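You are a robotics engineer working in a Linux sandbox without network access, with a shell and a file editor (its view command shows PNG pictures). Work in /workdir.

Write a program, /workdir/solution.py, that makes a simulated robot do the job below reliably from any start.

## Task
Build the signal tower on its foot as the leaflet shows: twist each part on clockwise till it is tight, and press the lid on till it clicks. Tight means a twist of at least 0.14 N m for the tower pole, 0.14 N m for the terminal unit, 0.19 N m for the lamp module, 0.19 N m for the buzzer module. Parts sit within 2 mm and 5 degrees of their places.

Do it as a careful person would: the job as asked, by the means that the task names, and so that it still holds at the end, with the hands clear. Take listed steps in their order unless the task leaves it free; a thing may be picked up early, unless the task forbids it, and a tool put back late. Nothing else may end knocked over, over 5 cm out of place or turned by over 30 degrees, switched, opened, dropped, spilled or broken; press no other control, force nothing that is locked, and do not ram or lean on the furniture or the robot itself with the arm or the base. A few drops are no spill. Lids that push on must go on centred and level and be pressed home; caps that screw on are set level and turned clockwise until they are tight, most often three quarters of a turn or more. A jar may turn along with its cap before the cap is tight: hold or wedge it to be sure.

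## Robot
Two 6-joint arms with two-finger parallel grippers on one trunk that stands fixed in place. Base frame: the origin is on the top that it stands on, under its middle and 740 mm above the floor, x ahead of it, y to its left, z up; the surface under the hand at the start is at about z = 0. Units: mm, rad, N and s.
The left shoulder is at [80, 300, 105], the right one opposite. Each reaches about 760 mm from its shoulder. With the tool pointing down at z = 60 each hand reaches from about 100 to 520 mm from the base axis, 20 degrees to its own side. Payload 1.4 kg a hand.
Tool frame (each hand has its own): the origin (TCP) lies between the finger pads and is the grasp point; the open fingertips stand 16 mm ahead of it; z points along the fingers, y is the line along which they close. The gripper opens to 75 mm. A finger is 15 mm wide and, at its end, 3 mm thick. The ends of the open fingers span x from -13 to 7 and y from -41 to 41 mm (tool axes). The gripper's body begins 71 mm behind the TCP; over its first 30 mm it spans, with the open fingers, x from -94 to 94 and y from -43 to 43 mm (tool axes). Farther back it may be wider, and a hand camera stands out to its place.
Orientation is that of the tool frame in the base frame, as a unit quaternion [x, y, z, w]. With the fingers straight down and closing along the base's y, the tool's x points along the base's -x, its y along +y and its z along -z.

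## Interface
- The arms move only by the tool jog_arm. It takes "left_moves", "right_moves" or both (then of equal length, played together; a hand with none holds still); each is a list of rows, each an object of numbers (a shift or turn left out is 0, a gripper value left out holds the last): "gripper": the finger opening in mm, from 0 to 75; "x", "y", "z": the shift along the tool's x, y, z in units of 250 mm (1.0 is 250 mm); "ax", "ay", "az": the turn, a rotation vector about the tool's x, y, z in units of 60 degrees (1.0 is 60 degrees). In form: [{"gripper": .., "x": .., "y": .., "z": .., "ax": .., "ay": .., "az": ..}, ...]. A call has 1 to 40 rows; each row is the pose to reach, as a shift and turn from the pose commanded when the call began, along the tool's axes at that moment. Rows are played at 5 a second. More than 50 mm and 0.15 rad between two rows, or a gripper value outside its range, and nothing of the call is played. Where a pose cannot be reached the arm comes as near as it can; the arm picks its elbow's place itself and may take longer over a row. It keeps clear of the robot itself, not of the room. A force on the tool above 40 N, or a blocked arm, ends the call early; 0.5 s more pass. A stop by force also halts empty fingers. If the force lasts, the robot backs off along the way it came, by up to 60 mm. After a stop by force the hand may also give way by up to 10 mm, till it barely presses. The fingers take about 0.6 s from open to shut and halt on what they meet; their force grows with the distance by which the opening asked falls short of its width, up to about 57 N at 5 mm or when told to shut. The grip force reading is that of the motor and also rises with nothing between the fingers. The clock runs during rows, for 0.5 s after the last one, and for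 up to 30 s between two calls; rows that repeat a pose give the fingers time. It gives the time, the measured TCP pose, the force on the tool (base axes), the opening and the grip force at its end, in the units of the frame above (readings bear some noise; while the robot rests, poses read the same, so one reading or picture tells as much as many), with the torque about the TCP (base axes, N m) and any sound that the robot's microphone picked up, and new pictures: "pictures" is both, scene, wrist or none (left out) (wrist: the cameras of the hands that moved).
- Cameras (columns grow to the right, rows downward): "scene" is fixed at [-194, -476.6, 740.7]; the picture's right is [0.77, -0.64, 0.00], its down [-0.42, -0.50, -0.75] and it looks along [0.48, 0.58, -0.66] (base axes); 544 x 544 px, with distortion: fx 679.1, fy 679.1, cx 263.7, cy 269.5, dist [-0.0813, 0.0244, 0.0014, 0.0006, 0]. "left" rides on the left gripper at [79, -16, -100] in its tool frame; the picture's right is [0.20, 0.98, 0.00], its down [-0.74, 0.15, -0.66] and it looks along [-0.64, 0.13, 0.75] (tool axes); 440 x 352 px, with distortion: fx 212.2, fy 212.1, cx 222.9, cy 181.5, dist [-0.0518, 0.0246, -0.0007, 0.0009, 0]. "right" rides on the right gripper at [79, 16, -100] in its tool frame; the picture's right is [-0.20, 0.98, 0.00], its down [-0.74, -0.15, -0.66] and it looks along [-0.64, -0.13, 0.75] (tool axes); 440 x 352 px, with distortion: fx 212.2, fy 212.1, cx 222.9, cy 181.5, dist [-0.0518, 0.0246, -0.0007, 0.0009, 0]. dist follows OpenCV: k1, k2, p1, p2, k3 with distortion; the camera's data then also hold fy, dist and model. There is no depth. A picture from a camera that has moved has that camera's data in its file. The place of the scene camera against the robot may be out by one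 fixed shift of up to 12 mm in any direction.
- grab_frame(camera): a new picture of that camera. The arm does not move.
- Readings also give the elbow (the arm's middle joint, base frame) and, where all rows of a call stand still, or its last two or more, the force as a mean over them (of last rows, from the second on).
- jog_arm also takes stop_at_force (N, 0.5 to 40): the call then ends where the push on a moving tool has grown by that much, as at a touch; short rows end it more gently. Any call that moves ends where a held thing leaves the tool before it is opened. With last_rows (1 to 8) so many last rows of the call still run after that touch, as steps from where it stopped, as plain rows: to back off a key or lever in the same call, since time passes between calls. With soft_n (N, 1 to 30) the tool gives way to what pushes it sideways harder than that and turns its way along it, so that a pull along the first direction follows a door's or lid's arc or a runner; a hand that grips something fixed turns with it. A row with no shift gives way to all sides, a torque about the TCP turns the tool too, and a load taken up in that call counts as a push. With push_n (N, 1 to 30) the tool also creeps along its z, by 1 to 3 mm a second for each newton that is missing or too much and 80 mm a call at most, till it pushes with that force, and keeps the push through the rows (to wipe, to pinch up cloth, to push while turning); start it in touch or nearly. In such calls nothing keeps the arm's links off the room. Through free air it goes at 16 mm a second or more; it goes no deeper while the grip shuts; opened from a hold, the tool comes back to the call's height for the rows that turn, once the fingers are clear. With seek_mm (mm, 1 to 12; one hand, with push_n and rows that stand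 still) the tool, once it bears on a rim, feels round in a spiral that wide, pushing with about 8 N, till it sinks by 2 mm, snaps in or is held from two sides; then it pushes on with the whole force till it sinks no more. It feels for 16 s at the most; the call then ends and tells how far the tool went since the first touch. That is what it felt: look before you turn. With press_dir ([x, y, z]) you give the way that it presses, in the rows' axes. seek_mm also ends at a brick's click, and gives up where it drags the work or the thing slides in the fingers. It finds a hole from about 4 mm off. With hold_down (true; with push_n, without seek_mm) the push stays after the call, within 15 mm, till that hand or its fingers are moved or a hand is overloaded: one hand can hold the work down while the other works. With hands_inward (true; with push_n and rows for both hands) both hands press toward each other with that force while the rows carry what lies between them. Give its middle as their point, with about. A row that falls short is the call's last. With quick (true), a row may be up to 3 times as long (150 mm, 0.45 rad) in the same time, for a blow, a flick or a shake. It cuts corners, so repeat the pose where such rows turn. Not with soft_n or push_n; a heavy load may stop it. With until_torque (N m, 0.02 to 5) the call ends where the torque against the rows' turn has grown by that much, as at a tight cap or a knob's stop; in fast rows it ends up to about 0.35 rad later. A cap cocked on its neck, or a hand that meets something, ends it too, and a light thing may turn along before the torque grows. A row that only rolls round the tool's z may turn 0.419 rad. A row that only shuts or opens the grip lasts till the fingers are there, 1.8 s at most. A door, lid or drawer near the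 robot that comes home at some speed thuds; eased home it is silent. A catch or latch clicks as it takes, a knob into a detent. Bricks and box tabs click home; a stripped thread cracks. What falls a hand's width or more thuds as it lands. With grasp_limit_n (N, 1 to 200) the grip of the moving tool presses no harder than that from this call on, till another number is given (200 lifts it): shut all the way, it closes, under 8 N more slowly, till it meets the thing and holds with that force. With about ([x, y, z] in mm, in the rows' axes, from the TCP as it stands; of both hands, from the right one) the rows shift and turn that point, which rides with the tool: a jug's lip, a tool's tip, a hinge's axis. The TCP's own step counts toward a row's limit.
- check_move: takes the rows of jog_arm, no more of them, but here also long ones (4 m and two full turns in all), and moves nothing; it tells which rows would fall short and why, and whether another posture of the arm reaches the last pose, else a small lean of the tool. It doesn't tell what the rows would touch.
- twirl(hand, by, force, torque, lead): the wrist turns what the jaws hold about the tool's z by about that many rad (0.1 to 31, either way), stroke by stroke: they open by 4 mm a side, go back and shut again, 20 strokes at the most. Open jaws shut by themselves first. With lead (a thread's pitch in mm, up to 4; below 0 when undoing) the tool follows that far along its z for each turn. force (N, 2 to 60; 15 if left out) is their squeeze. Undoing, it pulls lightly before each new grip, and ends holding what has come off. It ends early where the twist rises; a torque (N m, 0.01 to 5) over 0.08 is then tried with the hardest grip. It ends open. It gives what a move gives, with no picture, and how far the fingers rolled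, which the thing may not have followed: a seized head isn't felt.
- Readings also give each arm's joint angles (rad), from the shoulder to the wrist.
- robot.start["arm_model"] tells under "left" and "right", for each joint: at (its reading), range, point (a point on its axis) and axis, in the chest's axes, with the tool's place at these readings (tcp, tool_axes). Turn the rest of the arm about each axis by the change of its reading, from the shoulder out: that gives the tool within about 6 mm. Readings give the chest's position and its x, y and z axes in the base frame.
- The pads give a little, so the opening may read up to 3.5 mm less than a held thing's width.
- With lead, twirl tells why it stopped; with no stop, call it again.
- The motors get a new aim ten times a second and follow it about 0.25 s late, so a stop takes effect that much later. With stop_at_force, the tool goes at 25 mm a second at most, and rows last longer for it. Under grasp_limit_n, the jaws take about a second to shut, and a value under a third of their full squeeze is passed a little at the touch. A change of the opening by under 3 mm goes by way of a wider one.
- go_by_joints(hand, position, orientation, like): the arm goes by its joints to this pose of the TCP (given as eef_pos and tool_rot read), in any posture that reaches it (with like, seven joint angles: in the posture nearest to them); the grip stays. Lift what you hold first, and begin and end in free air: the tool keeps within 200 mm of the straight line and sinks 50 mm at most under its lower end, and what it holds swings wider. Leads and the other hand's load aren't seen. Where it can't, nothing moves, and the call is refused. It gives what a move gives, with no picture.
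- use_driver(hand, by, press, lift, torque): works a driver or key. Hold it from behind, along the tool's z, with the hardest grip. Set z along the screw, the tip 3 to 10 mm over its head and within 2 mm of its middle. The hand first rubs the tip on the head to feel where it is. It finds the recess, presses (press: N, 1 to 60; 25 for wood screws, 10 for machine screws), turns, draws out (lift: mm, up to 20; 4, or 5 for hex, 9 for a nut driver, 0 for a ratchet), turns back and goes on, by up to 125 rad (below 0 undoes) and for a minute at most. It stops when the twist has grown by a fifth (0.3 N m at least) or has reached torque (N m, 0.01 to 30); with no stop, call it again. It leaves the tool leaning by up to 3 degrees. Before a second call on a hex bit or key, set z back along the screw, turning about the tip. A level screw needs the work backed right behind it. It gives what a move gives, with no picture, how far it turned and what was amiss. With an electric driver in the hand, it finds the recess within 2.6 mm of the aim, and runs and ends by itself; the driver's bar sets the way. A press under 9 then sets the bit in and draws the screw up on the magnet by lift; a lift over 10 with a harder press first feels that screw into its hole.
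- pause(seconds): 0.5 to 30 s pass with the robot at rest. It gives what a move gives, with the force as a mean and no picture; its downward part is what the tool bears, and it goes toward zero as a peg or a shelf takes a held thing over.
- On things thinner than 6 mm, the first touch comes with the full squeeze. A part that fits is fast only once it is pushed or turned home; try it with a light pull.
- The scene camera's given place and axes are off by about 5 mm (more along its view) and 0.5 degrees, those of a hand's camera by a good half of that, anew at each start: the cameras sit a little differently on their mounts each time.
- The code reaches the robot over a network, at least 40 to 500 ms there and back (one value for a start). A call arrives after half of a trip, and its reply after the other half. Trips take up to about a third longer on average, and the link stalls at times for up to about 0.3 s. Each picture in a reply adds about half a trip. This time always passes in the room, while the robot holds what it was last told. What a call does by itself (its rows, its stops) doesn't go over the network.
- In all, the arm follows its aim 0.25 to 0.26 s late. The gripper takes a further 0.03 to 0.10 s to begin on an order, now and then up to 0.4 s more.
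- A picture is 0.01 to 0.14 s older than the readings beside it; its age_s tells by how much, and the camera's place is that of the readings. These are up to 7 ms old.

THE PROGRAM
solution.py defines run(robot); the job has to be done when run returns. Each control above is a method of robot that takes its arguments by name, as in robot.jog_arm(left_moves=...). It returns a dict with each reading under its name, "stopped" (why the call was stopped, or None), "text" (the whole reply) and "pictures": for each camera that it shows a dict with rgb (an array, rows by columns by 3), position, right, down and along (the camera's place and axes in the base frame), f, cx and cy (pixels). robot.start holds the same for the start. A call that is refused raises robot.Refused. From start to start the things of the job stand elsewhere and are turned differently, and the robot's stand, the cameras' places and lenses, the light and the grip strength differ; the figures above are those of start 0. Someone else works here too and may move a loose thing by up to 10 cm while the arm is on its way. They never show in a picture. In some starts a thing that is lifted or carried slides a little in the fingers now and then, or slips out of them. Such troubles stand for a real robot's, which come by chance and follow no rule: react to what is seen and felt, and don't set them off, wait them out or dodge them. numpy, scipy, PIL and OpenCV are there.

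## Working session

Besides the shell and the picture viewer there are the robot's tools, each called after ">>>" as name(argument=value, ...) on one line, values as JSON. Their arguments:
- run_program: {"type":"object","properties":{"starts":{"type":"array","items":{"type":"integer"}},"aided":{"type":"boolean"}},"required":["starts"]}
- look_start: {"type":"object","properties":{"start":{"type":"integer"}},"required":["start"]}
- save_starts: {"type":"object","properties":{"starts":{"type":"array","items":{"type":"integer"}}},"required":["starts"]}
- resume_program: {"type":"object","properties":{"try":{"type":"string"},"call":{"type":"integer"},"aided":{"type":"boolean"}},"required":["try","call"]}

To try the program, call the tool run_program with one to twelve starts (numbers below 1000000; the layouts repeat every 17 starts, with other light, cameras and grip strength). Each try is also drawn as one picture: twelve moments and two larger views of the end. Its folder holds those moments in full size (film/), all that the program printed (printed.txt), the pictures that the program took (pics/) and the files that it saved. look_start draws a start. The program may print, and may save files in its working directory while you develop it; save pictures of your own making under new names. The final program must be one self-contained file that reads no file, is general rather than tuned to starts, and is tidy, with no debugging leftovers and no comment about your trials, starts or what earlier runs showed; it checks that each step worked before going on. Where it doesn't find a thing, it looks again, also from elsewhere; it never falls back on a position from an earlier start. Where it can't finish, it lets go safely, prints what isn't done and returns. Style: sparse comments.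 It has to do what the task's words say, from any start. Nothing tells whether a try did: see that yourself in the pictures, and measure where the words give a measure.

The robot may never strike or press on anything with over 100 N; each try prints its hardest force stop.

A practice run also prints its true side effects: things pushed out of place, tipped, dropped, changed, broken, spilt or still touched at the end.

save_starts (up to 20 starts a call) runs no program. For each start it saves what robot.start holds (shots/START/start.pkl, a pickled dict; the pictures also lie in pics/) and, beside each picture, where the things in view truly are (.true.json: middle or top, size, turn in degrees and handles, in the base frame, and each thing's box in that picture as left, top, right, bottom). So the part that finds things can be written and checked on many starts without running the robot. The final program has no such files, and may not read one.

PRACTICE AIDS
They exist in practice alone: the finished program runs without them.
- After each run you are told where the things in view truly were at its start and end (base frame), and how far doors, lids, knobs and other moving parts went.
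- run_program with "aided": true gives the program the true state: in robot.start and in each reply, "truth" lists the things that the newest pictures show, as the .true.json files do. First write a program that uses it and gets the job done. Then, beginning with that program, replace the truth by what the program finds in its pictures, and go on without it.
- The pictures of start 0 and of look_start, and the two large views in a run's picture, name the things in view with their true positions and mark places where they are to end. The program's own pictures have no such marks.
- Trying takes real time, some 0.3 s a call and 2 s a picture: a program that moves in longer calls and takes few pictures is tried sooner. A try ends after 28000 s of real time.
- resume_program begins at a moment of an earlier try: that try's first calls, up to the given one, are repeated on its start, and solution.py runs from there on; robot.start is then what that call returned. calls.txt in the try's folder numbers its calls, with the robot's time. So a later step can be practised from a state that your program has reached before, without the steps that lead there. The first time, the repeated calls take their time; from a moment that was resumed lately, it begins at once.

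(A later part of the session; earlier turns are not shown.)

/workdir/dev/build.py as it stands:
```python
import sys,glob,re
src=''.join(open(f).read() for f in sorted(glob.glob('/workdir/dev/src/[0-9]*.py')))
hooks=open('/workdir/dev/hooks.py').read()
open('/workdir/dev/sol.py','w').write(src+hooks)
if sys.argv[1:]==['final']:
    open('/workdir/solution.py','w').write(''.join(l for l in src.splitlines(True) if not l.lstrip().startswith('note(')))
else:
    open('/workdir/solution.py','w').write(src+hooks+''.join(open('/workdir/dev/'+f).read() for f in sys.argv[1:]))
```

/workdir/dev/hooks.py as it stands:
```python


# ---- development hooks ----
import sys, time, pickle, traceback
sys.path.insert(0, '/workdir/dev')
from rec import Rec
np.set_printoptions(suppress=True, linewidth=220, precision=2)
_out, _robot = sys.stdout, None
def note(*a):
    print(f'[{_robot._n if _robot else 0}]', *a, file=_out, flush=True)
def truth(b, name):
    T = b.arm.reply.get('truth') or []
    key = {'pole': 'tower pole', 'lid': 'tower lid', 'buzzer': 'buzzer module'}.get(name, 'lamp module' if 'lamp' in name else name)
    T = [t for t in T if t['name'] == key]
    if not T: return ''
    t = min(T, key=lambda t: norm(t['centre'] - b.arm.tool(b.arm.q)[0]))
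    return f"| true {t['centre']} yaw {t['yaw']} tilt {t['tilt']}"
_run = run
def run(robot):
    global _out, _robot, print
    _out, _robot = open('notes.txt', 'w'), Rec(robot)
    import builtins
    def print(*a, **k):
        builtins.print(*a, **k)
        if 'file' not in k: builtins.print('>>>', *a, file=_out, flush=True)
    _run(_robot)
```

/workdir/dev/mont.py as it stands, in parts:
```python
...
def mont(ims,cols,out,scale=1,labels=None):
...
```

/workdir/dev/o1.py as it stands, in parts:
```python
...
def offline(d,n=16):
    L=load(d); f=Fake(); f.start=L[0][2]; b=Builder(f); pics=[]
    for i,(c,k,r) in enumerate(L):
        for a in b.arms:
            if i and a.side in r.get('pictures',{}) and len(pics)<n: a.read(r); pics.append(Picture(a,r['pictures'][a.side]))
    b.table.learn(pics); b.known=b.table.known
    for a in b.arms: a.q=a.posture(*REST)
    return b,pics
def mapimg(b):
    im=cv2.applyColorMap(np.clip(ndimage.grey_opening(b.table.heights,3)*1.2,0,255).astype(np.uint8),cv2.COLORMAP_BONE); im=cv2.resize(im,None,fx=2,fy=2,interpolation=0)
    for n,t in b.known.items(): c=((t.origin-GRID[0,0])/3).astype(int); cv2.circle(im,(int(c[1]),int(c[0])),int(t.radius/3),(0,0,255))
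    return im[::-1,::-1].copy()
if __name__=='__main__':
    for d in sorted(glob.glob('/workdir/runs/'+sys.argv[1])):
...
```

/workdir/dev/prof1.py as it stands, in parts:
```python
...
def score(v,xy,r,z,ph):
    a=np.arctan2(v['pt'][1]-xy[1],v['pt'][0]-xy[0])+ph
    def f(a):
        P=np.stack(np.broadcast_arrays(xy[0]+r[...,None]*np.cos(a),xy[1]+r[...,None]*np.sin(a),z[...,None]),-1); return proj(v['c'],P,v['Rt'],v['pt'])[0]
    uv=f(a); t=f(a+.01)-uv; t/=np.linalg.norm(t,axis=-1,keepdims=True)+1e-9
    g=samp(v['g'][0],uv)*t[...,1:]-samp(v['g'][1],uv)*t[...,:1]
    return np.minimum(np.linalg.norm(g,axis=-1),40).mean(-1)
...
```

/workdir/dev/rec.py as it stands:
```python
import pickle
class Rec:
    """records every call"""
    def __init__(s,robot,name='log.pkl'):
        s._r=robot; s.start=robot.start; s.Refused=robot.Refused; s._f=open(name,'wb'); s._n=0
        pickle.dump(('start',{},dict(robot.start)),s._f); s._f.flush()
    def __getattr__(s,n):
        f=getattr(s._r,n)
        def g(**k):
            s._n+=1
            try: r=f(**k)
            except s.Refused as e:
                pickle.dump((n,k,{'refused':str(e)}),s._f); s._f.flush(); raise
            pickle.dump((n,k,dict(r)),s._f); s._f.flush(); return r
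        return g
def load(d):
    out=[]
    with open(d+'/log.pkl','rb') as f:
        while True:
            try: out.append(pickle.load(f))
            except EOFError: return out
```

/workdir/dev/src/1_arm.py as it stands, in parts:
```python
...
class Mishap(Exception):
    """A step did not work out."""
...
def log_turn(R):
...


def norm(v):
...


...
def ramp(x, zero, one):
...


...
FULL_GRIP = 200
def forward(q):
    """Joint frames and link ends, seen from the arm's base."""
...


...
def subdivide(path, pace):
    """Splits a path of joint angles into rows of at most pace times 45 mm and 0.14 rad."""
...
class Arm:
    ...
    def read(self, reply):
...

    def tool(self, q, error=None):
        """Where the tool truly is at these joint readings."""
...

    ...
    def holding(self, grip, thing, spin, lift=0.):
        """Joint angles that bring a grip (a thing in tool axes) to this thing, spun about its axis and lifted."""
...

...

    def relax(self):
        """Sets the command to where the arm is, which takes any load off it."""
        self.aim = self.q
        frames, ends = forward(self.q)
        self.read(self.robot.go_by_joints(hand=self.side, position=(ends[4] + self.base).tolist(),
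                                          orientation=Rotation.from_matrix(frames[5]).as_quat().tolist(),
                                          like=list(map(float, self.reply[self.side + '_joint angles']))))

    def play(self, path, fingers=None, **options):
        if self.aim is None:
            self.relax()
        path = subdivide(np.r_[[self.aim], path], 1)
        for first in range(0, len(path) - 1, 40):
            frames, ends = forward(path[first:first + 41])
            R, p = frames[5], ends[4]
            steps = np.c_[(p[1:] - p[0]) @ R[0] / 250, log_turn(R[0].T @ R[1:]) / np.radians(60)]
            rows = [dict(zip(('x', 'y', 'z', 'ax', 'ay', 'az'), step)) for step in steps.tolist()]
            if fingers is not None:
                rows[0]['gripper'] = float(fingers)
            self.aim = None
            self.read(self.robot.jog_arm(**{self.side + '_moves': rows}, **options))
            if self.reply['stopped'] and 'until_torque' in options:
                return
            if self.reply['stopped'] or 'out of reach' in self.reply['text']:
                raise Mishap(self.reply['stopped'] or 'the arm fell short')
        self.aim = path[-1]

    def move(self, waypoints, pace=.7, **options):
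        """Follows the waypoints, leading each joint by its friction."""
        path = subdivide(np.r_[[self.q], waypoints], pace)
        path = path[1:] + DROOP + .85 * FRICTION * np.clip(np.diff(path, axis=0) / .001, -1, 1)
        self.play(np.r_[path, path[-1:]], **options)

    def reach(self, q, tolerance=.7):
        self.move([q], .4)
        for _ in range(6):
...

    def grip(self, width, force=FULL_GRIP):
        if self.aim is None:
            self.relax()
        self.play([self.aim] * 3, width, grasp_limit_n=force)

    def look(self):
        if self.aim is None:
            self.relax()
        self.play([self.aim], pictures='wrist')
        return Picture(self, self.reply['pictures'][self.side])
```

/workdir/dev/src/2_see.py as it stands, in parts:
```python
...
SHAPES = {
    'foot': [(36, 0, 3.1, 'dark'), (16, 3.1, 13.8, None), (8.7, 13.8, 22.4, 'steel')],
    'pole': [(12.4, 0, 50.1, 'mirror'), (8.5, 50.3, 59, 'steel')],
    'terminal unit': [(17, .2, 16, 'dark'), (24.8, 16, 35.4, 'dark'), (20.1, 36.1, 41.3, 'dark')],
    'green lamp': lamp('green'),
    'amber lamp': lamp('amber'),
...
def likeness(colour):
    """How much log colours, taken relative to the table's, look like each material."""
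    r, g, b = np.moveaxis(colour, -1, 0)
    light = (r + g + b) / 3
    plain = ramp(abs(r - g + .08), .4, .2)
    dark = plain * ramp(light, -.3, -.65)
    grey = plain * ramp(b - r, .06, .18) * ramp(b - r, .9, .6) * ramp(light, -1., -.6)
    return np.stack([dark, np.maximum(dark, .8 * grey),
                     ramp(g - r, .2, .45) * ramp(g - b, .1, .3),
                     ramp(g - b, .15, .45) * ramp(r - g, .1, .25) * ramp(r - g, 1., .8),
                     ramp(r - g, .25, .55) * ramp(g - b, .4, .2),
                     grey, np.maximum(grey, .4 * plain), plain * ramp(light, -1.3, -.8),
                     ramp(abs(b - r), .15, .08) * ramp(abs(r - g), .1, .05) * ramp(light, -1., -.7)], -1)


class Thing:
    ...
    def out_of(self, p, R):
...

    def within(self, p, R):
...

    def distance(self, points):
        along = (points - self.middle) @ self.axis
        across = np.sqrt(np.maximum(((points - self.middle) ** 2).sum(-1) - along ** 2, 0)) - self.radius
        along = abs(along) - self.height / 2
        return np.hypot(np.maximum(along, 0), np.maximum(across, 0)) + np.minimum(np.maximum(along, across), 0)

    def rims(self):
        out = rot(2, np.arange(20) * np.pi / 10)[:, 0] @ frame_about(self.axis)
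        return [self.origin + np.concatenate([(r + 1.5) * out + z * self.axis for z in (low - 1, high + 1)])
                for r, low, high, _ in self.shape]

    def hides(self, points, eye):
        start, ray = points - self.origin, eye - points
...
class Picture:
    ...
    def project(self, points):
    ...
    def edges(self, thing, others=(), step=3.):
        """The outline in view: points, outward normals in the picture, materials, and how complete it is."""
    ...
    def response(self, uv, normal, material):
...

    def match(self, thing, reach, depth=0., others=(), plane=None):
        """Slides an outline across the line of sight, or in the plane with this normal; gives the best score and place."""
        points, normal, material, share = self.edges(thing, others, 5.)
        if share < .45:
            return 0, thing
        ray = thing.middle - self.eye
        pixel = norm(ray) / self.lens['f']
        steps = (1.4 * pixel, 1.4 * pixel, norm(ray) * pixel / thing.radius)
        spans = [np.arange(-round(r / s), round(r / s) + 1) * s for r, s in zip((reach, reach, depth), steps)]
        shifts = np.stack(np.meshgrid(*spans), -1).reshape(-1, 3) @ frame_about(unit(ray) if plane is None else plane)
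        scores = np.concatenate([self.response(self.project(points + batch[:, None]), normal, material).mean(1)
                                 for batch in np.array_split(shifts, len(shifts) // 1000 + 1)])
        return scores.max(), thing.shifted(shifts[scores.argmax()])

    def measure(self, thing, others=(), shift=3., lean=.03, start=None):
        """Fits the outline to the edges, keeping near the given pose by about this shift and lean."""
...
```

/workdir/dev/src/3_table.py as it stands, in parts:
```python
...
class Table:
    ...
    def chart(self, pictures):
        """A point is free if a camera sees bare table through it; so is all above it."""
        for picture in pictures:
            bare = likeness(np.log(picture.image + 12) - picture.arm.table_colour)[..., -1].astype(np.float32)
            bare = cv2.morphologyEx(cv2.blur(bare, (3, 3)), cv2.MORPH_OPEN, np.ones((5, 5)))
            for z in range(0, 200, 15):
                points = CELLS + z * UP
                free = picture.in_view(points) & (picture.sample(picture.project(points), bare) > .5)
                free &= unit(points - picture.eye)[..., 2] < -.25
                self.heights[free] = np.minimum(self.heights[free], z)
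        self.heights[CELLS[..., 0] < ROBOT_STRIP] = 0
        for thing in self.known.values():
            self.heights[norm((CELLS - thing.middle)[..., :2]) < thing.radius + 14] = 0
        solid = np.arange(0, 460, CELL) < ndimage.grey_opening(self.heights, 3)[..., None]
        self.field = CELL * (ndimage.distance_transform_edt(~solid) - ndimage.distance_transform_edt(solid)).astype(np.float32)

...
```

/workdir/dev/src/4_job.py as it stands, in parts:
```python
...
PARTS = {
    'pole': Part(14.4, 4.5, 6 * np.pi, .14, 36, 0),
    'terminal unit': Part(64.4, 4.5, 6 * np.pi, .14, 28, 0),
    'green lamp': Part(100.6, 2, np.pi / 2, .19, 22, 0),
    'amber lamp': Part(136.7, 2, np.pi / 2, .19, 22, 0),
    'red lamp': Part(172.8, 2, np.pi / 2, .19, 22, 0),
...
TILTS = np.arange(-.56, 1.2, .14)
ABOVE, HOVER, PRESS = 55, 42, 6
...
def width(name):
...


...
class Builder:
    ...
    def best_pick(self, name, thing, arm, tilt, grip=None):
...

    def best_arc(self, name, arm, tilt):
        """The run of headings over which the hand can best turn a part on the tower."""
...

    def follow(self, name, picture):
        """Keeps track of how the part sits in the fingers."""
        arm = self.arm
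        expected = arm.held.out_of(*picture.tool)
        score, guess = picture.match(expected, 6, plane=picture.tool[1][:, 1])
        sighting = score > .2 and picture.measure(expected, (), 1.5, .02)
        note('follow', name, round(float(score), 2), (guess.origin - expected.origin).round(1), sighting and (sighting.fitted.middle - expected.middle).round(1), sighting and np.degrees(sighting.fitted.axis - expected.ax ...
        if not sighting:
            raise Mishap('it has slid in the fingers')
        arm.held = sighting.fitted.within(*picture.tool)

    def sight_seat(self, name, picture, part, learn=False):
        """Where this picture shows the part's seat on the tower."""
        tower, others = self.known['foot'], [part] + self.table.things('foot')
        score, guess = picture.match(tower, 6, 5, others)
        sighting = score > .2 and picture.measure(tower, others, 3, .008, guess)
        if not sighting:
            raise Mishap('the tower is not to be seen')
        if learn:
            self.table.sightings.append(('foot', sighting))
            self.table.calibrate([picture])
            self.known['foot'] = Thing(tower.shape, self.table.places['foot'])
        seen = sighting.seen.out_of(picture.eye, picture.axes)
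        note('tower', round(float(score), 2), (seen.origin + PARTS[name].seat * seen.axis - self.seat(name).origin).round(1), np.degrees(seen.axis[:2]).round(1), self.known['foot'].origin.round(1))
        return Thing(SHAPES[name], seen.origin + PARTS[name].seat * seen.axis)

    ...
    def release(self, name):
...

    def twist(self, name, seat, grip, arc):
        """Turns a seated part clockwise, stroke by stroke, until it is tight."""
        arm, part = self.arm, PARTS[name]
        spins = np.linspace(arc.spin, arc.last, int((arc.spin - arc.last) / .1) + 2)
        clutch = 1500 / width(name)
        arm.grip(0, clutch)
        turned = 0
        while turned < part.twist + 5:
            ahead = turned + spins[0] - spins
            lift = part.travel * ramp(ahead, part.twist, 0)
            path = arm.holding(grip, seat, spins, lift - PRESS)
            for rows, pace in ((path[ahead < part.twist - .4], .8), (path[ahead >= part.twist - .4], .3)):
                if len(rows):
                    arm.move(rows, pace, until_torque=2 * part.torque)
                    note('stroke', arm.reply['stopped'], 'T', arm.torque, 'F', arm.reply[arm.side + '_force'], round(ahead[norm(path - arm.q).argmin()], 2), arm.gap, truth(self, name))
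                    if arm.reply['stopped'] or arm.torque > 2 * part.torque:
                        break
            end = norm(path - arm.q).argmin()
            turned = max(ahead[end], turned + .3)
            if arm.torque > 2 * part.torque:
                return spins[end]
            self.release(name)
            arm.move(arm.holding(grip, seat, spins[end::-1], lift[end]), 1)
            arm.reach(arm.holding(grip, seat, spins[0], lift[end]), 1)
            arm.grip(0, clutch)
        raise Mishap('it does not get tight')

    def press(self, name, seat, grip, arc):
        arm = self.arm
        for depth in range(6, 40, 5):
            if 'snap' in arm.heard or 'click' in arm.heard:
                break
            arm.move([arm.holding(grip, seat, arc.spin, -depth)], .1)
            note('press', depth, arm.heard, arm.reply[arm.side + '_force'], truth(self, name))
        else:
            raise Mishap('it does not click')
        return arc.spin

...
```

View /workdir/dev/v.png

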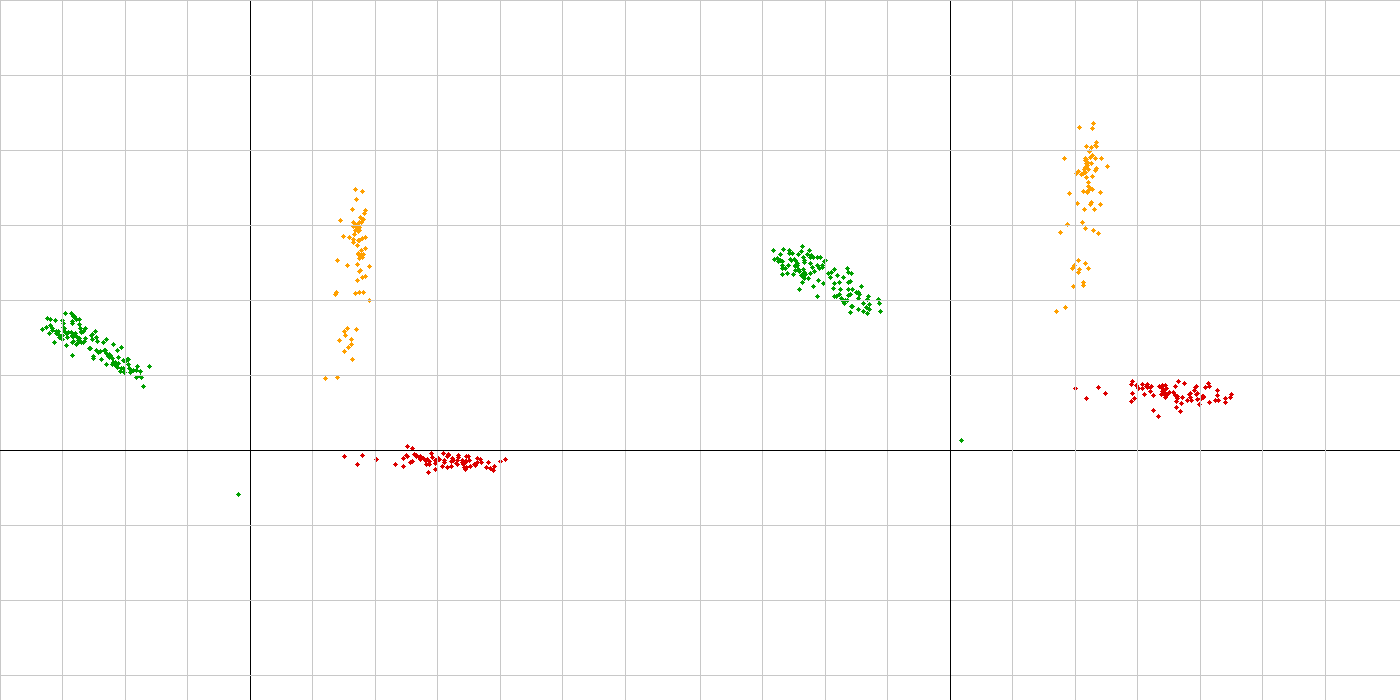

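```bash
cd /workdir/dev; python3 - <<'EOF'
s=open('src/2_see.py').read()
s=s.replace("ramp(g - r, .2, .45) * ramp(g - b, .1, .3)","ramp(g - r, .15, .4) * ramp(g - b, .08, .22)")
s=s.replace("ramp(g - b, .15, .45) * ramp(r - g, .1, .25) * ramp(r - g, 1., .8)","ramp(g - b, .12, .3) * ramp(r - g, .1, .25) * ramp(r - g, .8, .6)")
s=s.replace("ramp(r - g, .25, .55) * ramp(g - b, .4, .2)","ramp(r - g, .2, .45) * ramp(g - b, .18, .08)")
open('src/2_see.py','w').write(s)
s=open('src/3_table.py').read()
s=s.replace("np.ones((5, 5))","np.ones((17, 17))")
open('src/3_table.py','w').write(s)
EOF
python3 build.py; cat > o2.py <<'EOF'
from o1 import *
for s,name in(('021_start26','green lamp'),('022_start29','buzzer')):
    b,pics=offline('/workdir/runs/'+s,14); cv2.imwrite('/tmp/map%s.png'%s[-2:],mapimg(b))
    print({n:t.origin.round() for n,t in b.known.items()})
    for n in PARTS:
        if n==name: break
        b.known.pop(n); tower,z=b.known['foot'],PARTS[n].seat
        b.known['foot']=Thing(tower.shape[:-1]+[(r,low+z,high+z,look) for r,low,high,look in SHAPES[n]],tower.origin)
    for a in b.arms:
        print([round(float(b.best_pick(name,b.known[name],a,t).cost),1) for t in TILTS]); print([round(float(b.best_arc(name,a,t).cost),1) for t in TILTS])
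EOF
OMP_NUM_THREADS=1 python3 o2.py | grep -v search
```

```text
{'green lamp': array([376., 130.,   0.]), 'amber lamp': array([305.,  36.,   0.]), 'red lamp': array([430., -27.,   0.]), 'foot': array([315., 117.,   0.]), 'lid': array([ 424., -113.,    0.]), 'buzzer': array([233., 318.,   0.]), 'terminal unit': array([349., 278.,   0.]), 'pole': array([207.,  64.,   0.])}
[inf, inf, inf, inf, inf, inf, inf, inf, inf, inf, inf, inf, inf]
[inf, inf, inf, inf, inf, 2.4, 1.0, 0.9, 0.9, 0.9, 1.1, 1.8, 2.5]
[inf, inf, inf, inf, inf, inf, inf, inf, inf, inf, inf, inf, inf]
[inf, inf, inf, inf, inf, inf, inf, 1.9, 1.0, 0.9, 1.1, 1.8, 2.5]
{'green lamp': array([ 423., -166.,    0.]), 'amber lamp': array([318., 342.,   0.]), 'red lamp': array([ 282., -113.,    0.]), 'foot': array([302., 116.,   0.]), 'lid': array([369., -24.,   0.]), 'buzzer': array([399., 121.,   0.]), 'terminal unit': array([270.,  -4.,   0.]), 'pole': array([327.,  51.,   0.])}
[inf, inf, inf, inf, inf, inf, inf, inf, inf, inf, inf, inf, inf]
[inf, inf, inf, inf, inf, inf, inf, inf, 1.8, 1.2, 1.3, 1.9, 2.6]
[inf, inf, inf, inf, inf, inf, inf, inf, inf, inf, inf, inf, inf]
[inf, inf, inf, inf, inf, inf, inf, inf, inf, inf, 1.5, 1.9, 2.5]
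```

```bash
cd /workdir/dev; python3 - <<'EOF'
s=open('src/2_see.py').read()
a=s.index("    def distance(self, points):"); b=s.index("    def rims(self):")
s=s[:a]+'''    def solids(self):
        """The shape with rings of about the same radius joined."""
        solids = []
        for r, low, high, _ in self.shape:
            if solids and abs(solids[-1][0] - r) < 6:
                solids[-1] = (max(r, solids[-1][0]), solids[-1][1], high)
            else:
                solids.append((r, low, high))
        return solids

    def distance(self, points):
        z = (points - self.origin) @ self.axis
        out = np.sqrt(np.maximum(((points - self.origin) ** 2).sum(-1) - z ** 2, 0))
        gaps = [(out - r, np.maximum(low - z, z - high)) for r, low, high in self.solids()]
        return np.min([np.where((a > 0) & (b > 0), np.hypot(a, b), np.maximum(a, b)) for a, b in gaps], 0)

'''+s[b:]
s=s.replace("                for r, low, high, _ in self.shape]\n\n    def hides","                for r, low, high in self.solids()]\n\n    def hides")
open('src/2_see.py','w').write(s)
EOF
python3 build.py; OMP_NUM_THREADS=1 python3 o2.py | grep -v search; cd ..; python3 dev/build.py
```

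```text
{'green lamp': array([376., 130.,   0.]), 'amber lamp': array([305.,  36.,   0.]), 'red lamp': array([430., -27.,   0.]), 'foot': array([315., 117.,   0.]), 'lid': array([ 424., -113.,    0.]), 'buzzer': array([233., 318.,   0.]), 'terminal unit': array([349., 278.,   0.]), 'pole': array([207.,  64.,   0.])}
[inf, inf, inf, inf, inf, 5.3, 6.2, inf, inf, inf, inf, inf, inf]
[inf, inf, inf, inf, inf, 2.4, 1.0, 0.9, 0.9, 0.9, 1.1, 1.8, 2.5]
[inf, inf, inf, inf, inf, inf, inf, inf, inf, inf, inf, inf, inf]
[inf, inf, inf, inf, inf, inf, inf, 1.9, 1.0, 0.9, 1.1, 1.8, 2.5]
{'green lamp': array([ 423., -166.,    0.]), 'amber lamp': array([318., 342.,   0.]), 'red lamp': array([ 282., -113.,    0.]), 'foot': array([302., 116.,   0.]), 'lid': array([369., -24.,   0.]), 'buzzer': array([399., 121.,   0.]), 'terminal unit': array([270.,  -4.,   0.]), 'pole': array([327.,  51.,   0.])}
[7.6, 5.3, 6.9, 6.3, inf, inf, inf, inf, 4.1, 5.4, 4.7, inf, inf]
[inf, inf, inf, inf, inf, inf, inf, inf, 1.8, 1.2, 1.3, 1.9, 2.6]
[inf, inf, inf, inf, inf, inf, inf, 3.9, 4.1, 2.9, inf, inf, inf]
[inf, inf, inf, inf, inf, inf, inf, inf, inf, inf, 1.5, 1.9, 2.5]
```

>>> run_program(starts=[0], aided=true)

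```text
start 0: the program ran to its end; ended at 560 s after 248 calls; force stops 0; side effects: tw terminal is still touched; picture: runs/024_start0/film.png
truly, at the start (base frame, mm): tower pole middle [246.0, 40.0, 30.0], turned 21.0 degrees; terminal unit middle [174.0, 167.0, 21.0], turned 10.0 degrees; lamp module middle [388.0, -105.0, 21.0], turned -7.0 degrees; lamp module middle [374.0, 284.0, 21.0], turned -103.0 degrees; lamp module middle [191.0, -132.0, 21.0], turned 40.0 degrees; buzzer module middle [374.0, 54.0, 21.0], turned -136.0 degrees; tower lid middle [173.0, 64.0, 8.0], turned 167.0 degrees; small maze ring middle [456.0, -311.0, 9.0], turned -30.0 degrees; brass nut middle [445.0, -450.0, 8.0], turned -90.0 degrees; clear cover middle [295.0, -430.0, 22.0], turned -70.0 degrees; cover rest middle [295.0, -430.0, 6.0], turned -90.0 degrees; leaflet middle [569.0, 120.0, 133.0], turned -90.0 degrees; ring binder middle [530.0, 620.0, 159.0], turned -90.0 degrees; leaflet middle [591.0, -680.0, 133.0], turned -90.0 degrees
truly, at the end (base frame, mm): tower pole middle [300.0, 120.0, 44.0], turned 156.0 degrees; terminal unit middle [300.0, 120.0, 85.0], turned -126.0 degrees; lamp module middle [388.0, -105.0, 21.0], turned -7.0 degrees; lamp module middle [374.0, 284.0, 21.0], turned -103.0 degrees; lamp module middle [191.0, -132.0, 21.0], turned 40.0 degrees; buzzer module middle [374.0, 54.0, 21.0], turned -136.0 degrees; tower lid middle [173.0, 64.0, 8.0], turned 167.0 degrees; clear cover middle [295.0, -430.0, 22.0], turned -70.0 degrees; cover rest middle [295.0, -430.0, 6.0], turned -90.0 degrees; leaflet middle [569.0, 120.0, 133.0], turned -90.0 degrees; brass nut middle [445.0, -450.0, 8.0], turned -90.0 degrees
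terminal unit: it does not get tight
Done: 1
```

```bash
cd /workdir; cut -c1-190 runs/024_start0/notes.txt
```

```text
[38] search foot [(0.61, [298.0, 125.0]), (0.23, [158.0, 71.0]), (0.22, [392.0, 60.0])]
[38] search lid [(0.67, [171.0, 70.0]), (0.35, [377.0, 63.0]), (0.35, [172.0, 170.0])]
[38] search buzzer [(0.44, [374.0, 60.0]), (0.3, [171.0, 172.0]), (0.19, [470.0, -472.0])]
[38] search terminal unit [(0.49, [171.0, 173.0]), (0.23, [637.0, -326.0]), (0.18, [645.0, -383.0])]
[38] search pole [(0.45, [246.0, 45.0]), (0.31, [-18.0, 38.0]), (0.21, [212.0, -534.0])]
[38] known {'green lamp': [388.0, -101.0], 'amber lamp': [372.0, 290.0], 'red lamp': [190.0, -129.0], 'foot': [298.0, 125.0], 'lid': [171.0, 67.0], 'buzzer': [373.0, 59.0], 'terminal unit': 
[38] plan pole 2.2 left [ 0.    0.02 -0.94] [ 2.2   1.41 -2.67] None
[38] route 0.06 10.8 [10.8 26.2]
[40] locate pole 0.55 [-2.5 -0.3 -0.1]
[42] locate pole 0.6 [ 0.5 -0.2 -0.1]
[50] follow pole 0.46 [ 1.1 -1.5 -0. ] [ 0.2 -0.6 -0.5] [ 0.6 -0.5 -0. ] 23.6
[51] route 0 25.6 [64.9 25.6]
[53] tower 0.76 [ 0.1 -0.3  0.9] [ 0.3 -0. ] [298.2 124.9   0. ]
[53] follow pole 0.54 [-0.6 -3.6  2.8] [-0.6  0.  -0.3] [ 0. -0. -0.] 23.6
[53] offset [-1.2 -0.4 38.9] [0.5 0.1] | true [299.0, 119.0, 84.0] yaw 155.0 tilt 1
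[55] tower 0.86 [-0.  -0.1  0.1] [-0.  -0.2] [298.2 124.9   0. ]
[55] follow pole 0.5 [ 0.2  0.9 -2.8] [0.1 0.1 0.1] [-0.1  0.  -0. ] 23.6
[55] offset [ 0.7 -0.6 27.3] [-0.2  0.1] | true [301.0, 119.0, 73.0] yaw 156.0 tilt 0
[63] tower 0.81 [0.3 0.1 1. ] [-0.  0.] [298.2 124.9   0. ]
[63] follow pole 0.51 [ 0.1  0.9 -2.8] [-0.   0.1 -0.1] [ 0.2 -0.1 -0. ] 23.5
[63] offset [-0.1 -0.2 12.2] [ 0.3 -0. ] | true [300.0, 119.0, 58.0] yaw 156.0 tilt 1
[65] tower 0.76 [0.4 0.1 0.1] [-0.1 -0. ] [298.2 124.9   0. ]
[65] follow pole 0.49 [-0.1 -0.9  1.8] [ 0.1  0.1 -0. ] [-0.2  0.7 -0. ] 23.6
[65] offset [-0.2  0.8  2.9] [-0.   0.5] | true [300.0, 120.0, 48.0] yaw 156.0 tilt 0
[68] stroke None T 0.08 F [1.3, -2.2, 3.2] 4.08 23.5 | true [300.0, 120.0, 47.0] yaw -76.0 tilt 0
[76] stroke None T 0.07 F [0.9, -3.4, 3.9] 8.16 23.6 | true [300.0, 120.0, 46.0] yaw 50.0 tilt 0
[86] stroke None T 0.03 F [0.8, -2.4, 4.4] 12.24 23.6 | true [300.0, 120.0, 45.0] yaw 176.0 tilt 0
[95] stroke None T 0.09 F [1.1, -1.9, 4.3] 16.32 23.6 | true [300.0, 120.0, 44.0] yaw -57.0 tilt 0
[103] stroke stopped in row 6 (left hand): the torque grew by the amount asked; the commanded pose is now the measured one T -0.04 F [0.2, 0.8, 0.8] 16.62 23.6 | true [300.0, 120.0, 44.0] ya
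[110] stroke None T 0.07 F [-2.9, 1.4, 0.9] 18.41 23.6 | true [300.0, 120.0, 44.0] yaw -174.0 tilt 0
[111] stroke stopped in row 20 (left hand): the torque grew by the amount asked; the commanded pose is now the measured one T -0.14 F [0.1, 0.2, -0.3] 19.01 23.6 | true [300.0, 120.0, 44.0] 
[121] stroke stopped in row 6 (left hand): the torque grew by the amount asked; the commanded pose is now the measured one T 0.01 F [-0.9, -0.4, 1.1] 19.11 23.5 | true [300.0, 120.0, 44.0] y
[129] stroke stopped in row 10 (left hand): the torque grew by the amount asked; the commanded pose is now the measured one T 0.05 F [0.0, -0.1, 0.3] 19.51 23.6 | true [300.0, 120.0, 44.0] y
[141] stroke None T 0.7 F [1.7, -5.7, 5.6] 23.59 23.5 | true [300.0, 120.0, 44.0] yaw 156.0 tilt 0
[144] tower 0.84 [1.  0.7 1.3] [-0.  0.] [298.2 124.9   0. ]
[144] on tower pole 0.53 [ 0.2  0.3 -0.3] | true [300.0, 120.0, 44.0] yaw 156.0 tilt 0
[146] tower 0.79 [1.  1.8 2.1] [0.1 0. ] [298.2 124.9   0. ]
[146] on tower pole 0.63 [-0.2 -0.4 -1.7] | true [300.0, 120.0, 44.0] yaw 156.0 tilt 0
[146] plan terminal unit 2.3 left [ 0.    0.08 -0.34] [ 2.2   1.41 -2.67] None
[146] route 0.06 18.4 [18.4 26. ]
[148] locate terminal unit 0.73 [-0.2 -0.7  1. ]
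[150] locate terminal unit 0.67 [-0.5  0.3  0.6]
[154] follow terminal unit 0.72 [0. 0. 0.] [-0.6 -0.   0.1] [ 0.8  0.2 -0. ] 48.7
[155] route 0.06 18.6 [51.2 18.6]
[157] tower 0.73 [ 0.1 -0.2  0.4] [ 0.1 -0.1] [298.2 124.8   0. ]
[157] follow terminal unit 0.78 [ 0.1  0.9 -5.5] [-0.1  0.2 -1.7] [ 0.1  2.8 -0.1] 48.6
[157] offset [-1.6 -0.8 38.2] [0.2 2.5] | true [299.0, 122.0, 120.0] yaw 107.0 tilt 2
[159] tower 0.76 [-0.1 -0.5  0.4] [-0.1 -0.4] [298.2 124.8   0. ]
[159] follow terminal unit 0.76 [ 0.1  0.9 -5.6] [ 0.1  1.1 -2.8] [-0.3  1.9 -0. ] 48.6
[159] offset [ 0.8  1.4 23.7] [-0.4  1.7] | true [301.0, 123.0, 108.0] yaw 108.0 tilt 4
[161] tower 0.81 [-0.5 -1.3  0.2] [-0.2 -0.5] [298.2 124.8   0. ]
[161] follow terminal unit 0.79 [ 0.  -0.   0.9] [ 0.   0.7 -0.9] [-0.4  0.2 -0. ] 48.6
[161] offset [ 0.8  1.3 14.6] [-0.3  0.1] | true [301.0, 121.0, 100.0] yaw 107.0 tilt 6
[169] tower 0.76 [ 0.1 -0.1  1. ] [-0.1  0.2] [298.2 124.8   0. ]
[169] follow terminal unit 0.73 [-0.1 -0.9  1.9] [ 0.1  0.3 -0.5] [ 0.   0.3 -0. ] 48.6
[169] offset [-0.8 -0.3 12.8] [0.2 0.3] | true [299.0, 120.0, 98.0] yaw 107.0 tilt 6
[171] tower 0.76 [-0.4 -0.4  0.2] [-0.2 -0. ] [298.2 124.8   0. ]
[171] follow terminal unit 0.69 [-0.1 -0.9  1.9] [ 0.1  0.2 -0.2] [-0.2 -0.1 -0. ] 48.6
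[171] offset [ 0.9 -1.6  5.8] [-0.4  0.5] | true [301.0, 118.0, 92.0] yaw 107.0 tilt 6
[174] stroke None T 0.06 F [-0.2, -1.6, 6.0] 4.08 48.8 | true [301.0, 121.0, 92.0] yaw -126.0 tilt 6
[181] stroke stopped in row 36 (left hand): the torque grew by the amount asked; the commanded pose is now the measured one T -0.05 F [1.7, -0.2, 0.4] 7.36 49.0 | true [300.0, 120.0, 89.0] y
[189] stroke None T 0.1 F [1.8, -2.9, 4.1] 11.44 49.4 | true [300.0, 120.0, 88.0] yaw 172.0 tilt 0
[198] stroke None T 0.06 F [2.4, -2.7, 5.0] 15.52 49.4 | true [300.0, 120.0, 87.0] yaw -62.0 tilt 0
[207] stroke None T 0.04 F [3.5, -2.4, 5.7] 18.41 49.3 | true [300.0, 120.0, 87.0] yaw 134.0 tilt 0
[208] stroke None T 0.05 F [0.9, -1.1, 4.3] 19.6 49.3 | true [300.0, 120.0, 86.0] yaw 65.0 tilt 0
[219] stroke stopped in row 26 (left hand): the torque grew by the amount asked; the commanded pose is now the measured one T -0.03 F [1.2, 0.8, 0.1] 22.99 49.3 | true [300.0, 120.0, 85.0] y
[226] stroke stopped in row 5 (left hand): the torque grew by the amount asked; the commanded pose is now the measured one T 0.1 F [-0.9, -0.6, 0.8] 22.99 49.1 | true [300.0, 120.0, 85.0] ya
[233] stroke stopped in row 5 (left hand): the torque grew by the amount asked; the commanded pose is now the measured one T 0.1 F [-1.8, -0.4, 1.6] 23.29 49.2 | true [300.0, 120.0, 85.0] ya
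[241] stroke stopped in row 5 (left hand): the torque grew by the amount asked; the commanded pose is now the measured one T 0.06 F [-0.4, 0.0, 0.6] 24.88 49.0 | true [300.0, 120.0, 85.0] ya
>>> terminal unit: it does not get tight
>>> Done: 1
```

```bash
cd /workdir/dev; cat >> hooks.py <<'EOF'
import copy, os
def _dump(kind, b, name, picture, **k):
    if _robot is None: return
    a = copy.copy(picture.arm); a.robot = a.reply = None
    p = copy.copy(picture); p.arm = a.__dict__; p.image = None
    T = lambda t: t and (t.shape, t.origin, t.axis)
    with open('fits.pkl', 'ab') as f:
        pickle.dump((kind, _robot._n, name, p.__dict__, {n: T(t) for n, t in k.items()}, {n: T(t) for n, t in b.known.items()}, truth(b, name), b.arm.reply.get('truth')), f)
_follow = Builder.follow
def _f(self, name, picture, *a, **k):
    before = self.arm.held.out_of(*picture.tool)
    try: return _follow(self, name, picture, *a, **k)
    finally: _dump('follow', self, name, picture, before=before, after=self.arm.held and self.arm.held.out_of(*picture.tool))
Builder.follow = _f
_look = Arm.look
def _l(self):
    p = _look(self)
    if getattr(_robot, '_b', None) and _robot._b.known: _dump('look', _robot._b, _robot._b._name, p)
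    return p
Arm.look = _l
_mount = Builder.mount
def _m(self, name, *a, **k):
    self._name = name
    if _robot: _robot._b = self
    return _mount(self, name, *a, **k)
Builder.mount = _m
EOF
cat > fits.py <<'EOF'
import sys,glob,pickle; sys.path.insert(0,'/workdir/dev')
import sol; from sol import *; from mont import mont
def fits(pat,kind=None):
    for d in sorted(glob.glob('/workdir/runs/'+pat+'/fits.pkl')):
      with open(d,'rb') as f:
        while True:
            try: k,n,name,pd,T,known,tr,TT=pickle.load(f)
            except EOFError: break
            if kind and k!=kind: continue
            p=Picture.__new__(Picture); p.__dict__=pd; a=Arm.__new__(Arm); a.__dict__=pd['arm']; p.arm=a; p.image=p.lens['rgb'].astype(np.float32)
            yield dict(kind=k,n=n,name=name,p=p,known={n:Thing(*t) for n,t in known.items()},truth=tr,TT=TT,run=d.split('/')[-2],**{n:t and Thing(*t) for n,t in T.items()})
def draw(p,things,sc=2,crop=None,cols=((0,255,255),(255,0,255),(255,255,0))):
    im=cv2.resize(p.lens['rgb'][:,:,::-1],None,fx=sc,fy=sc,interpolation=cv2.INTER_CUBIC)
    for t,c in zip(things,list(cols)+[(0,255,0)]*10):
        if t is None: continue
        for u in p.project(p.edges(t)[0]): cv2.circle(im,tuple(((u+.5)*sc-.5).round().astype(int)),1 if sc>2 else 0,c,-1)
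    if crop: im=im[int(crop[0]*sc):int(crop[1]*sc),int(crop[2]*sc):int(crop[3]*sc)]
    return im[::-1,::-1].copy()
if __name__=='__main__':
    want=list(map(int,sys.argv[3:])); F=[f for f in fits(sys.argv[1],sys.argv[2]) if f['n'] in want]
    if sys.argv[2]=='follow': mont([draw(f['p'],[f['after'],None,f['known']['foot']],2.2,(20,260,130,310)) for f in F],4,'/workdir/dev/v.png',1,[f['n'] for f in F])
    else: mont([draw(f['p'],list(f['known'].values()),1.25) for f in F],3,'/workdir/dev/v.png',1,[f['n'] for f in F])
EOF
python3 - <<'EOF'
s=open('src/1_arm.py').read()
a=s.index("    def relax(self):"); b=s.index("    def move(self")
s=s[:a]+'''    def play(self, path, fingers=None, **options):
        """Commands these joint angles in turn; tells whether a stop on torque ended it."""
        if self.aim is None:
            frames, ends = forward(self.q)
            self.aim = self.q
            self.read(self.robot.go_by_joints(hand=self.side, position=(ends[4] + self.base).tolist(),
                                              orientation=Rotation.from_matrix(frames[5]).as_quat().tolist(),
                                              like=list(map(float, self.reply[self.side + '_joint angles']))))
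        path = subdivide(np.array([self.aim, *(self.aim if q is None else q for q in path)]), 1)
        for first in range(0, len(path) - 1, 40):
            frames, ends = forward(path[first:first + 41])
            R, p = frames[5], ends[4]
            steps = np.c_[(p[1:] - p[0]) @ R[0] / 250, log_turn(R[0].T @ R[1:]) / np.radians(60)]
            rows = [dict(zip(('x', 'y', 'z', 'ax', 'ay', 'az'), step)) for step in steps.tolist()]
            if fingers is not None:
                rows[0]['gripper'] = float(fingers)
            self.aim = None
            self.read(self.robot.jog_arm(**{self.side + '_moves': rows}, **options))
            stop = self.reply['stopped']
            if stop and 'torque grew' in stop:
                return True
            if stop or 'out of reach' in self.reply['text']:
                raise Mishap(stop or 'the arm fell short')
        self.aim = path[-1]
        return False

'''+s[b:]
s=s.replace("        self.play(np.r_[path, path[-1:]], **options)","        return self.play([*path, path[-1]], **options)")
a=s.index("    def grip(self")
s=s[:a]+'''    def grip(self, width, force=FULL_GRIP):
        self.play([None] * 3, width, grasp_limit_n=force)

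    def look(self):
        self.play([None], pictures='wrist')
        return Picture(self, self.reply['pictures'][self.side])


'''
s=s.replace('"""Commands these joint angles in turn; tells whether a stop on torque ended it."""','"""Commands these joint angles in turn (None stands still); tells whether a stop on torque ended it."""')
open('src/1_arm.py','w').write(s)

s=open('src/2_see.py').read()
s=s.replace('''    def match(self, thing''','''    def score(self, thing, others=()):
        points, normal, material, share = self.edges(thing, others)
        return self.response(self.project(points), normal, material).mean() if share > .3 else 0

    def match(self, thing''')
open('src/2_see.py','w').write(s)

s=open('src/4_job.py').read()
a=s.index("    def follow(self"); b=s.index("    def sight_seat")
s=s[:a]+'''    def follow(self, name, picture):
        """Keeps track of how the part sits in the fingers."""
        expected = self.arm.held.out_of(*picture.tool)
        _, slid = picture.match(expected, 12, plane=picture.tool[1][:, 1])
        fits = [picture.measure(expected, (), 1, .012), picture.measure(slid, (), 1.5, .02)]
        scores = [picture.score(fit.fitted) - bias if fit else 0 for fit, bias in zip(fits, (0, .06))]
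        part = max(scores) > .2 and fits[np.argmax(scores)].fitted
        note('follow', name, np.round(scores, 2), (slid.origin - expected.origin).round(1), part and (part.middle - expected.middle).round(1), part and np.degrees(part.axis - expected.axis).round(1), self.arm.gap)
        if not part:
            raise Mishap('it has slid in the fingers')
        self.arm.held = part.within(*picture.tool)

'''+s[b:]
a=s.index("    def twist(self"); b=s.index("    def press(self")
s=s[:a]+'''    def twist(self, name, seat, grip, arc):
        """Turns a seated part clockwise, stroke by stroke, until it is tight."""
        arm, part = self.arm, PARTS[name]
        clutch, tight = 1600 / width(name), 2 * part.torque + .1
        arm.grip(0, clutch)
        turned, spin = 0, arc.spin
        while turned < part.twist + 8:
            if spin < arc.last + .12:
                lift = part.travel * ramp(turned, part.twist, 0)
                self.release(name)
                arm.move(arm.holding(grip, seat, np.linspace(spin, arc.spin, 12), lift), 1)
                arm.reach(arm.holding(grip, seat, arc.spin, lift), 1.4)
                arm.grip(0, clutch)
                spin = arc.spin
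            quick = turned < part.twist - .6
            spins = np.arange(spin, max(arc.last, spin + turned + .4 - part.twist) if quick else arc.last, -.05)
            path = arm.holding(grip, seat, spins, part.travel * ramp(turned + spin - spins, part.twist, 0) - PRESS)
            firm = arm.move(path[1::2] if quick else path, .8 if quick else .3, until_torque=tight - .1)
            reached = spins[norm((path - arm.q) * [1, 0, 0, 1, 1, 1]).argmin()]
            note('stroke', firm, 'T', arm.torque, 'F', arm.reply[arm.side + '_force'], round(turned + spin - reached, 2), arm.gap, truth(self, name))
            if firm or arm.torque > tight - .15:
                for reached in reached - np.arange(.04, .25, .03):
                    arm.move([arm.holding(grip, seat, reached, -PRESS / 2)], .3)
                    note('  step', 'T', arm.torque, 'F', arm.reply[arm.side + '_force'], round(turned + spin - reached, 2), arm.gap, truth(self, name))
                    if arm.torque > tight:
                        return reached
            turned, spin = turned + max(spin - reached, .1), reached
        raise Mishap('it does not get tight')

'''+s[b:]
open('src/4_job.py','w').write(s)
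EOF
python3 build.py
```

```text
(no output)
```

>>> run_program(starts=[0], aided=true)

```text
start 0: the program crashed; ended at 94 s after 47 calls; force stops 0; side effects: tw pole is still touched; picture: runs/025_start0/film.png
truly, at the start (base frame, mm): tower pole middle [246.0, 40.0, 30.0], turned 21.0 degrees; terminal unit middle [174.0, 167.0, 21.0], turned 10.0 degrees; lamp module middle [388.0, -105.0, 21.0], turned -7.0 degrees; lamp module middle [374.0, 284.0, 21.0], turned -103.0 degrees; lamp module middle [191.0, -132.0, 21.0], turned 40.0 degrees; buzzer module middle [374.0, 54.0, 21.0], turned -136.0 degrees; tower lid middle [173.0, 64.0, 8.0], turned 167.0 degrees; small maze ring middle [456.0, -311.0, 9.0], turned -30.0 degrees; brass nut middle [445.0, -450.0, 8.0], turned -90.0 degrees; clear cover middle [295.0, -430.0, 22.0], turned -70.0 degrees; cover rest middle [295.0, -430.0, 6.0], turned -90.0 degrees; leaflet middle [569.0, 120.0, 133.0], turned -90.0 degrees; ring binder middle [530.0, 620.0, 159.0], turned -90.0 degrees; leaflet middle [591.0, -680.0, 133.0], turned -90.0 degrees
truly, at the end (base frame, mm): tower pole middle [245.0, 39.0, 30.0], turned 21.0 degrees; terminal unit middle [174.0, 167.0, 21.0], turned 10.0 degrees; lamp module middle [388.0, -105.0, 21.0], turned -7.0 degrees; lamp module middle [374.0, 284.0, 21.0], turned -103.0 degrees; lamp module middle [191.0, -132.0, 21.0], turned 40.0 degrees; buzzer module middle [374.0, 54.0, 21.0], turned -136.0 degrees; tower lid middle [173.0, 64.0, 8.0], turned 167.0 degrees; clear cover middle [295.0, -430.0, 22.0], turned -70.0 degrees; cover rest middle [295.0, -430.0, 6.0], turned -90.0 degrees; brass nut middle [445.0, -450.0, 8.0],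 turned -90.0 degrees; leaflet middle [569.0, 120.0, 133.0], turned -90.0 degrees
Traceback (most recent call last):
  File "solution.py", line 1086, in run
    _run(_robot)
    ~~~~^^^^^^^^
  File "solution.py", line 1059, in run
    builder.build()
    ~~~~~~~~~~~~~^^
  File "solution.py", line 1045, in build
    self.mount(name, attempt)
    ~~~~~~~~~~^^^^^^^^^^^^^^^
  File "solution.py", line 1111, in _m
    return _mount(self, name, *a, **k)
  File "solution.py", line 1019, in mount
    self.pick(name, pick)
    ~~~~~~~~~^^^^^^^^^^^^
  File "solution.py", line 892, in pick
    self.follow(name, arm.look())
                      ~~~~~~~~^^
  File "solution.py", line 1104, in _l
    if getattr(_robot, '_b', None) and _robot._b.known: _dump('look', _robot._b, _robot._b._name, p)
                                                        ~~~~~^^^^^^^^^^^^^^^^^^^^^^^^^^^^^^^^^^^^^^^
  File "solution.py", line 1094, in _dump
    pickle.dump((kind, _robot._n, name, p.__dict__, {n: T(t) for n, t in k.items()}, {n: T(t) for n, t in b.known.items()}, truth(b, name), b.arm.reply.get('truth')), f)
    ~~~~~~~~~~~^^^^^^^^^^^^^^^^^^^^^^^^^^^^^^^^^^^^^^^^^^^^^^^^^^^^^^^^^^^^^^^^^^^^^^^^^^^^^^^^^^^^^^^^^^^^^^^^^^^^^^^^^^^^^^^^^^^^^^^^^^^^^^^^^^^^^^^^^^^^^^^^^^^^^^^^^^
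_pickle.PicklingError: Can't pickle <class '<run_path>.Thing'>: import of module '<run_path>' failed
```

```bash
cd /workdir; grep -vE "search|route|known" runs/025_start0/notes.txt | cut -c1-150
```

```text
[38] plan pole 2.2 left [ 0.    0.02 -0.94] [ 2.2   1.4  -2.68] None
[40] locate pole 0.54 [-0.6 -0.2 -0.3]
[42] locate pole 0.57 [-0.2 -0.8 -0.4]
```

```bash
cd /workdir/dev; sed -i 's/a.robot = a.reply = None/a.robot = a.reply = a.held = None/' hooks.py; python3 build.py
```

```text
(no output)
```

>>> run_program(starts=[0], aided=true)

```text
start 0: the program ran to its end; ended at 295 s after 138 calls; force stops 1, the hardest at 40 N; side effects: tw terminal is still touched; picture: runs/026_start0/film.png
truly, at the start (base frame, mm): tower pole middle [246.0, 40.0, 30.0], turned 21.0 degrees; terminal unit middle [174.0, 167.0, 21.0], turned 10.0 degrees; lamp module middle [388.0, -105.0, 21.0], turned -7.0 degrees; lamp module middle [374.0, 284.0, 21.0], turned -103.0 degrees; lamp module middle [191.0, -132.0, 21.0], turned 40.0 degrees; buzzer module middle [374.0, 54.0, 21.0], turned -136.0 degrees; tower lid middle [173.0, 64.0, 8.0], turned 167.0 degrees; small maze ring middle [456.0, -311.0, 9.0], turned -30.0 degrees; brass nut middle [445.0, -450.0, 8.0], turned -90.0 degrees; clear cover middle [295.0, -430.0, 22.0], turned -70.0 degrees; cover rest middle [295.0, -430.0, 6.0], turned -90.0 degrees; leaflet middle [569.0, 120.0, 133.0], turned -90.0 degrees; ring binder middle [530.0, 620.0, 159.0], turned -90.0 degrees; leaflet middle [591.0, -680.0, 133.0], turned -90.0 degrees
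truly, at the end (base frame, mm): tower pole middle [300.0, 120.0, 44.0], turned 156.0 degrees; terminal unit middle [300.0, 120.0, 90.0], turned 107.0 degrees; lamp module middle [388.0, -105.0, 21.0], turned -7.0 degrees; lamp module middle [374.0, 284.0, 21.0], turned -103.0 degrees; lamp module middle [191.0, -132.0, 21.0], turned 40.0 degrees; buzzer module middle [374.0, 54.0, 21.0], turned -136.0 degrees; tower lid middle [173.0, 64.0, 8.0], turned 167.0 degrees; clear cover middle [295.0, -430.0, 22.0], turned -70.0 degrees; cover rest middle [295.0, -430.0, 6.0], turned -90.0 degrees; leaflet middle [569.0, 120.0, 133.0], turned -90.0 degrees; brass nut middle [445.0, -450.0, 8.0], turned -90.0 degrees
terminal unit: stopped in row 2 (left hand): the force on the tool passed its limit at 40 N (the readings are from after the stop); the commanded pose is now the measured one
Done: 1
```

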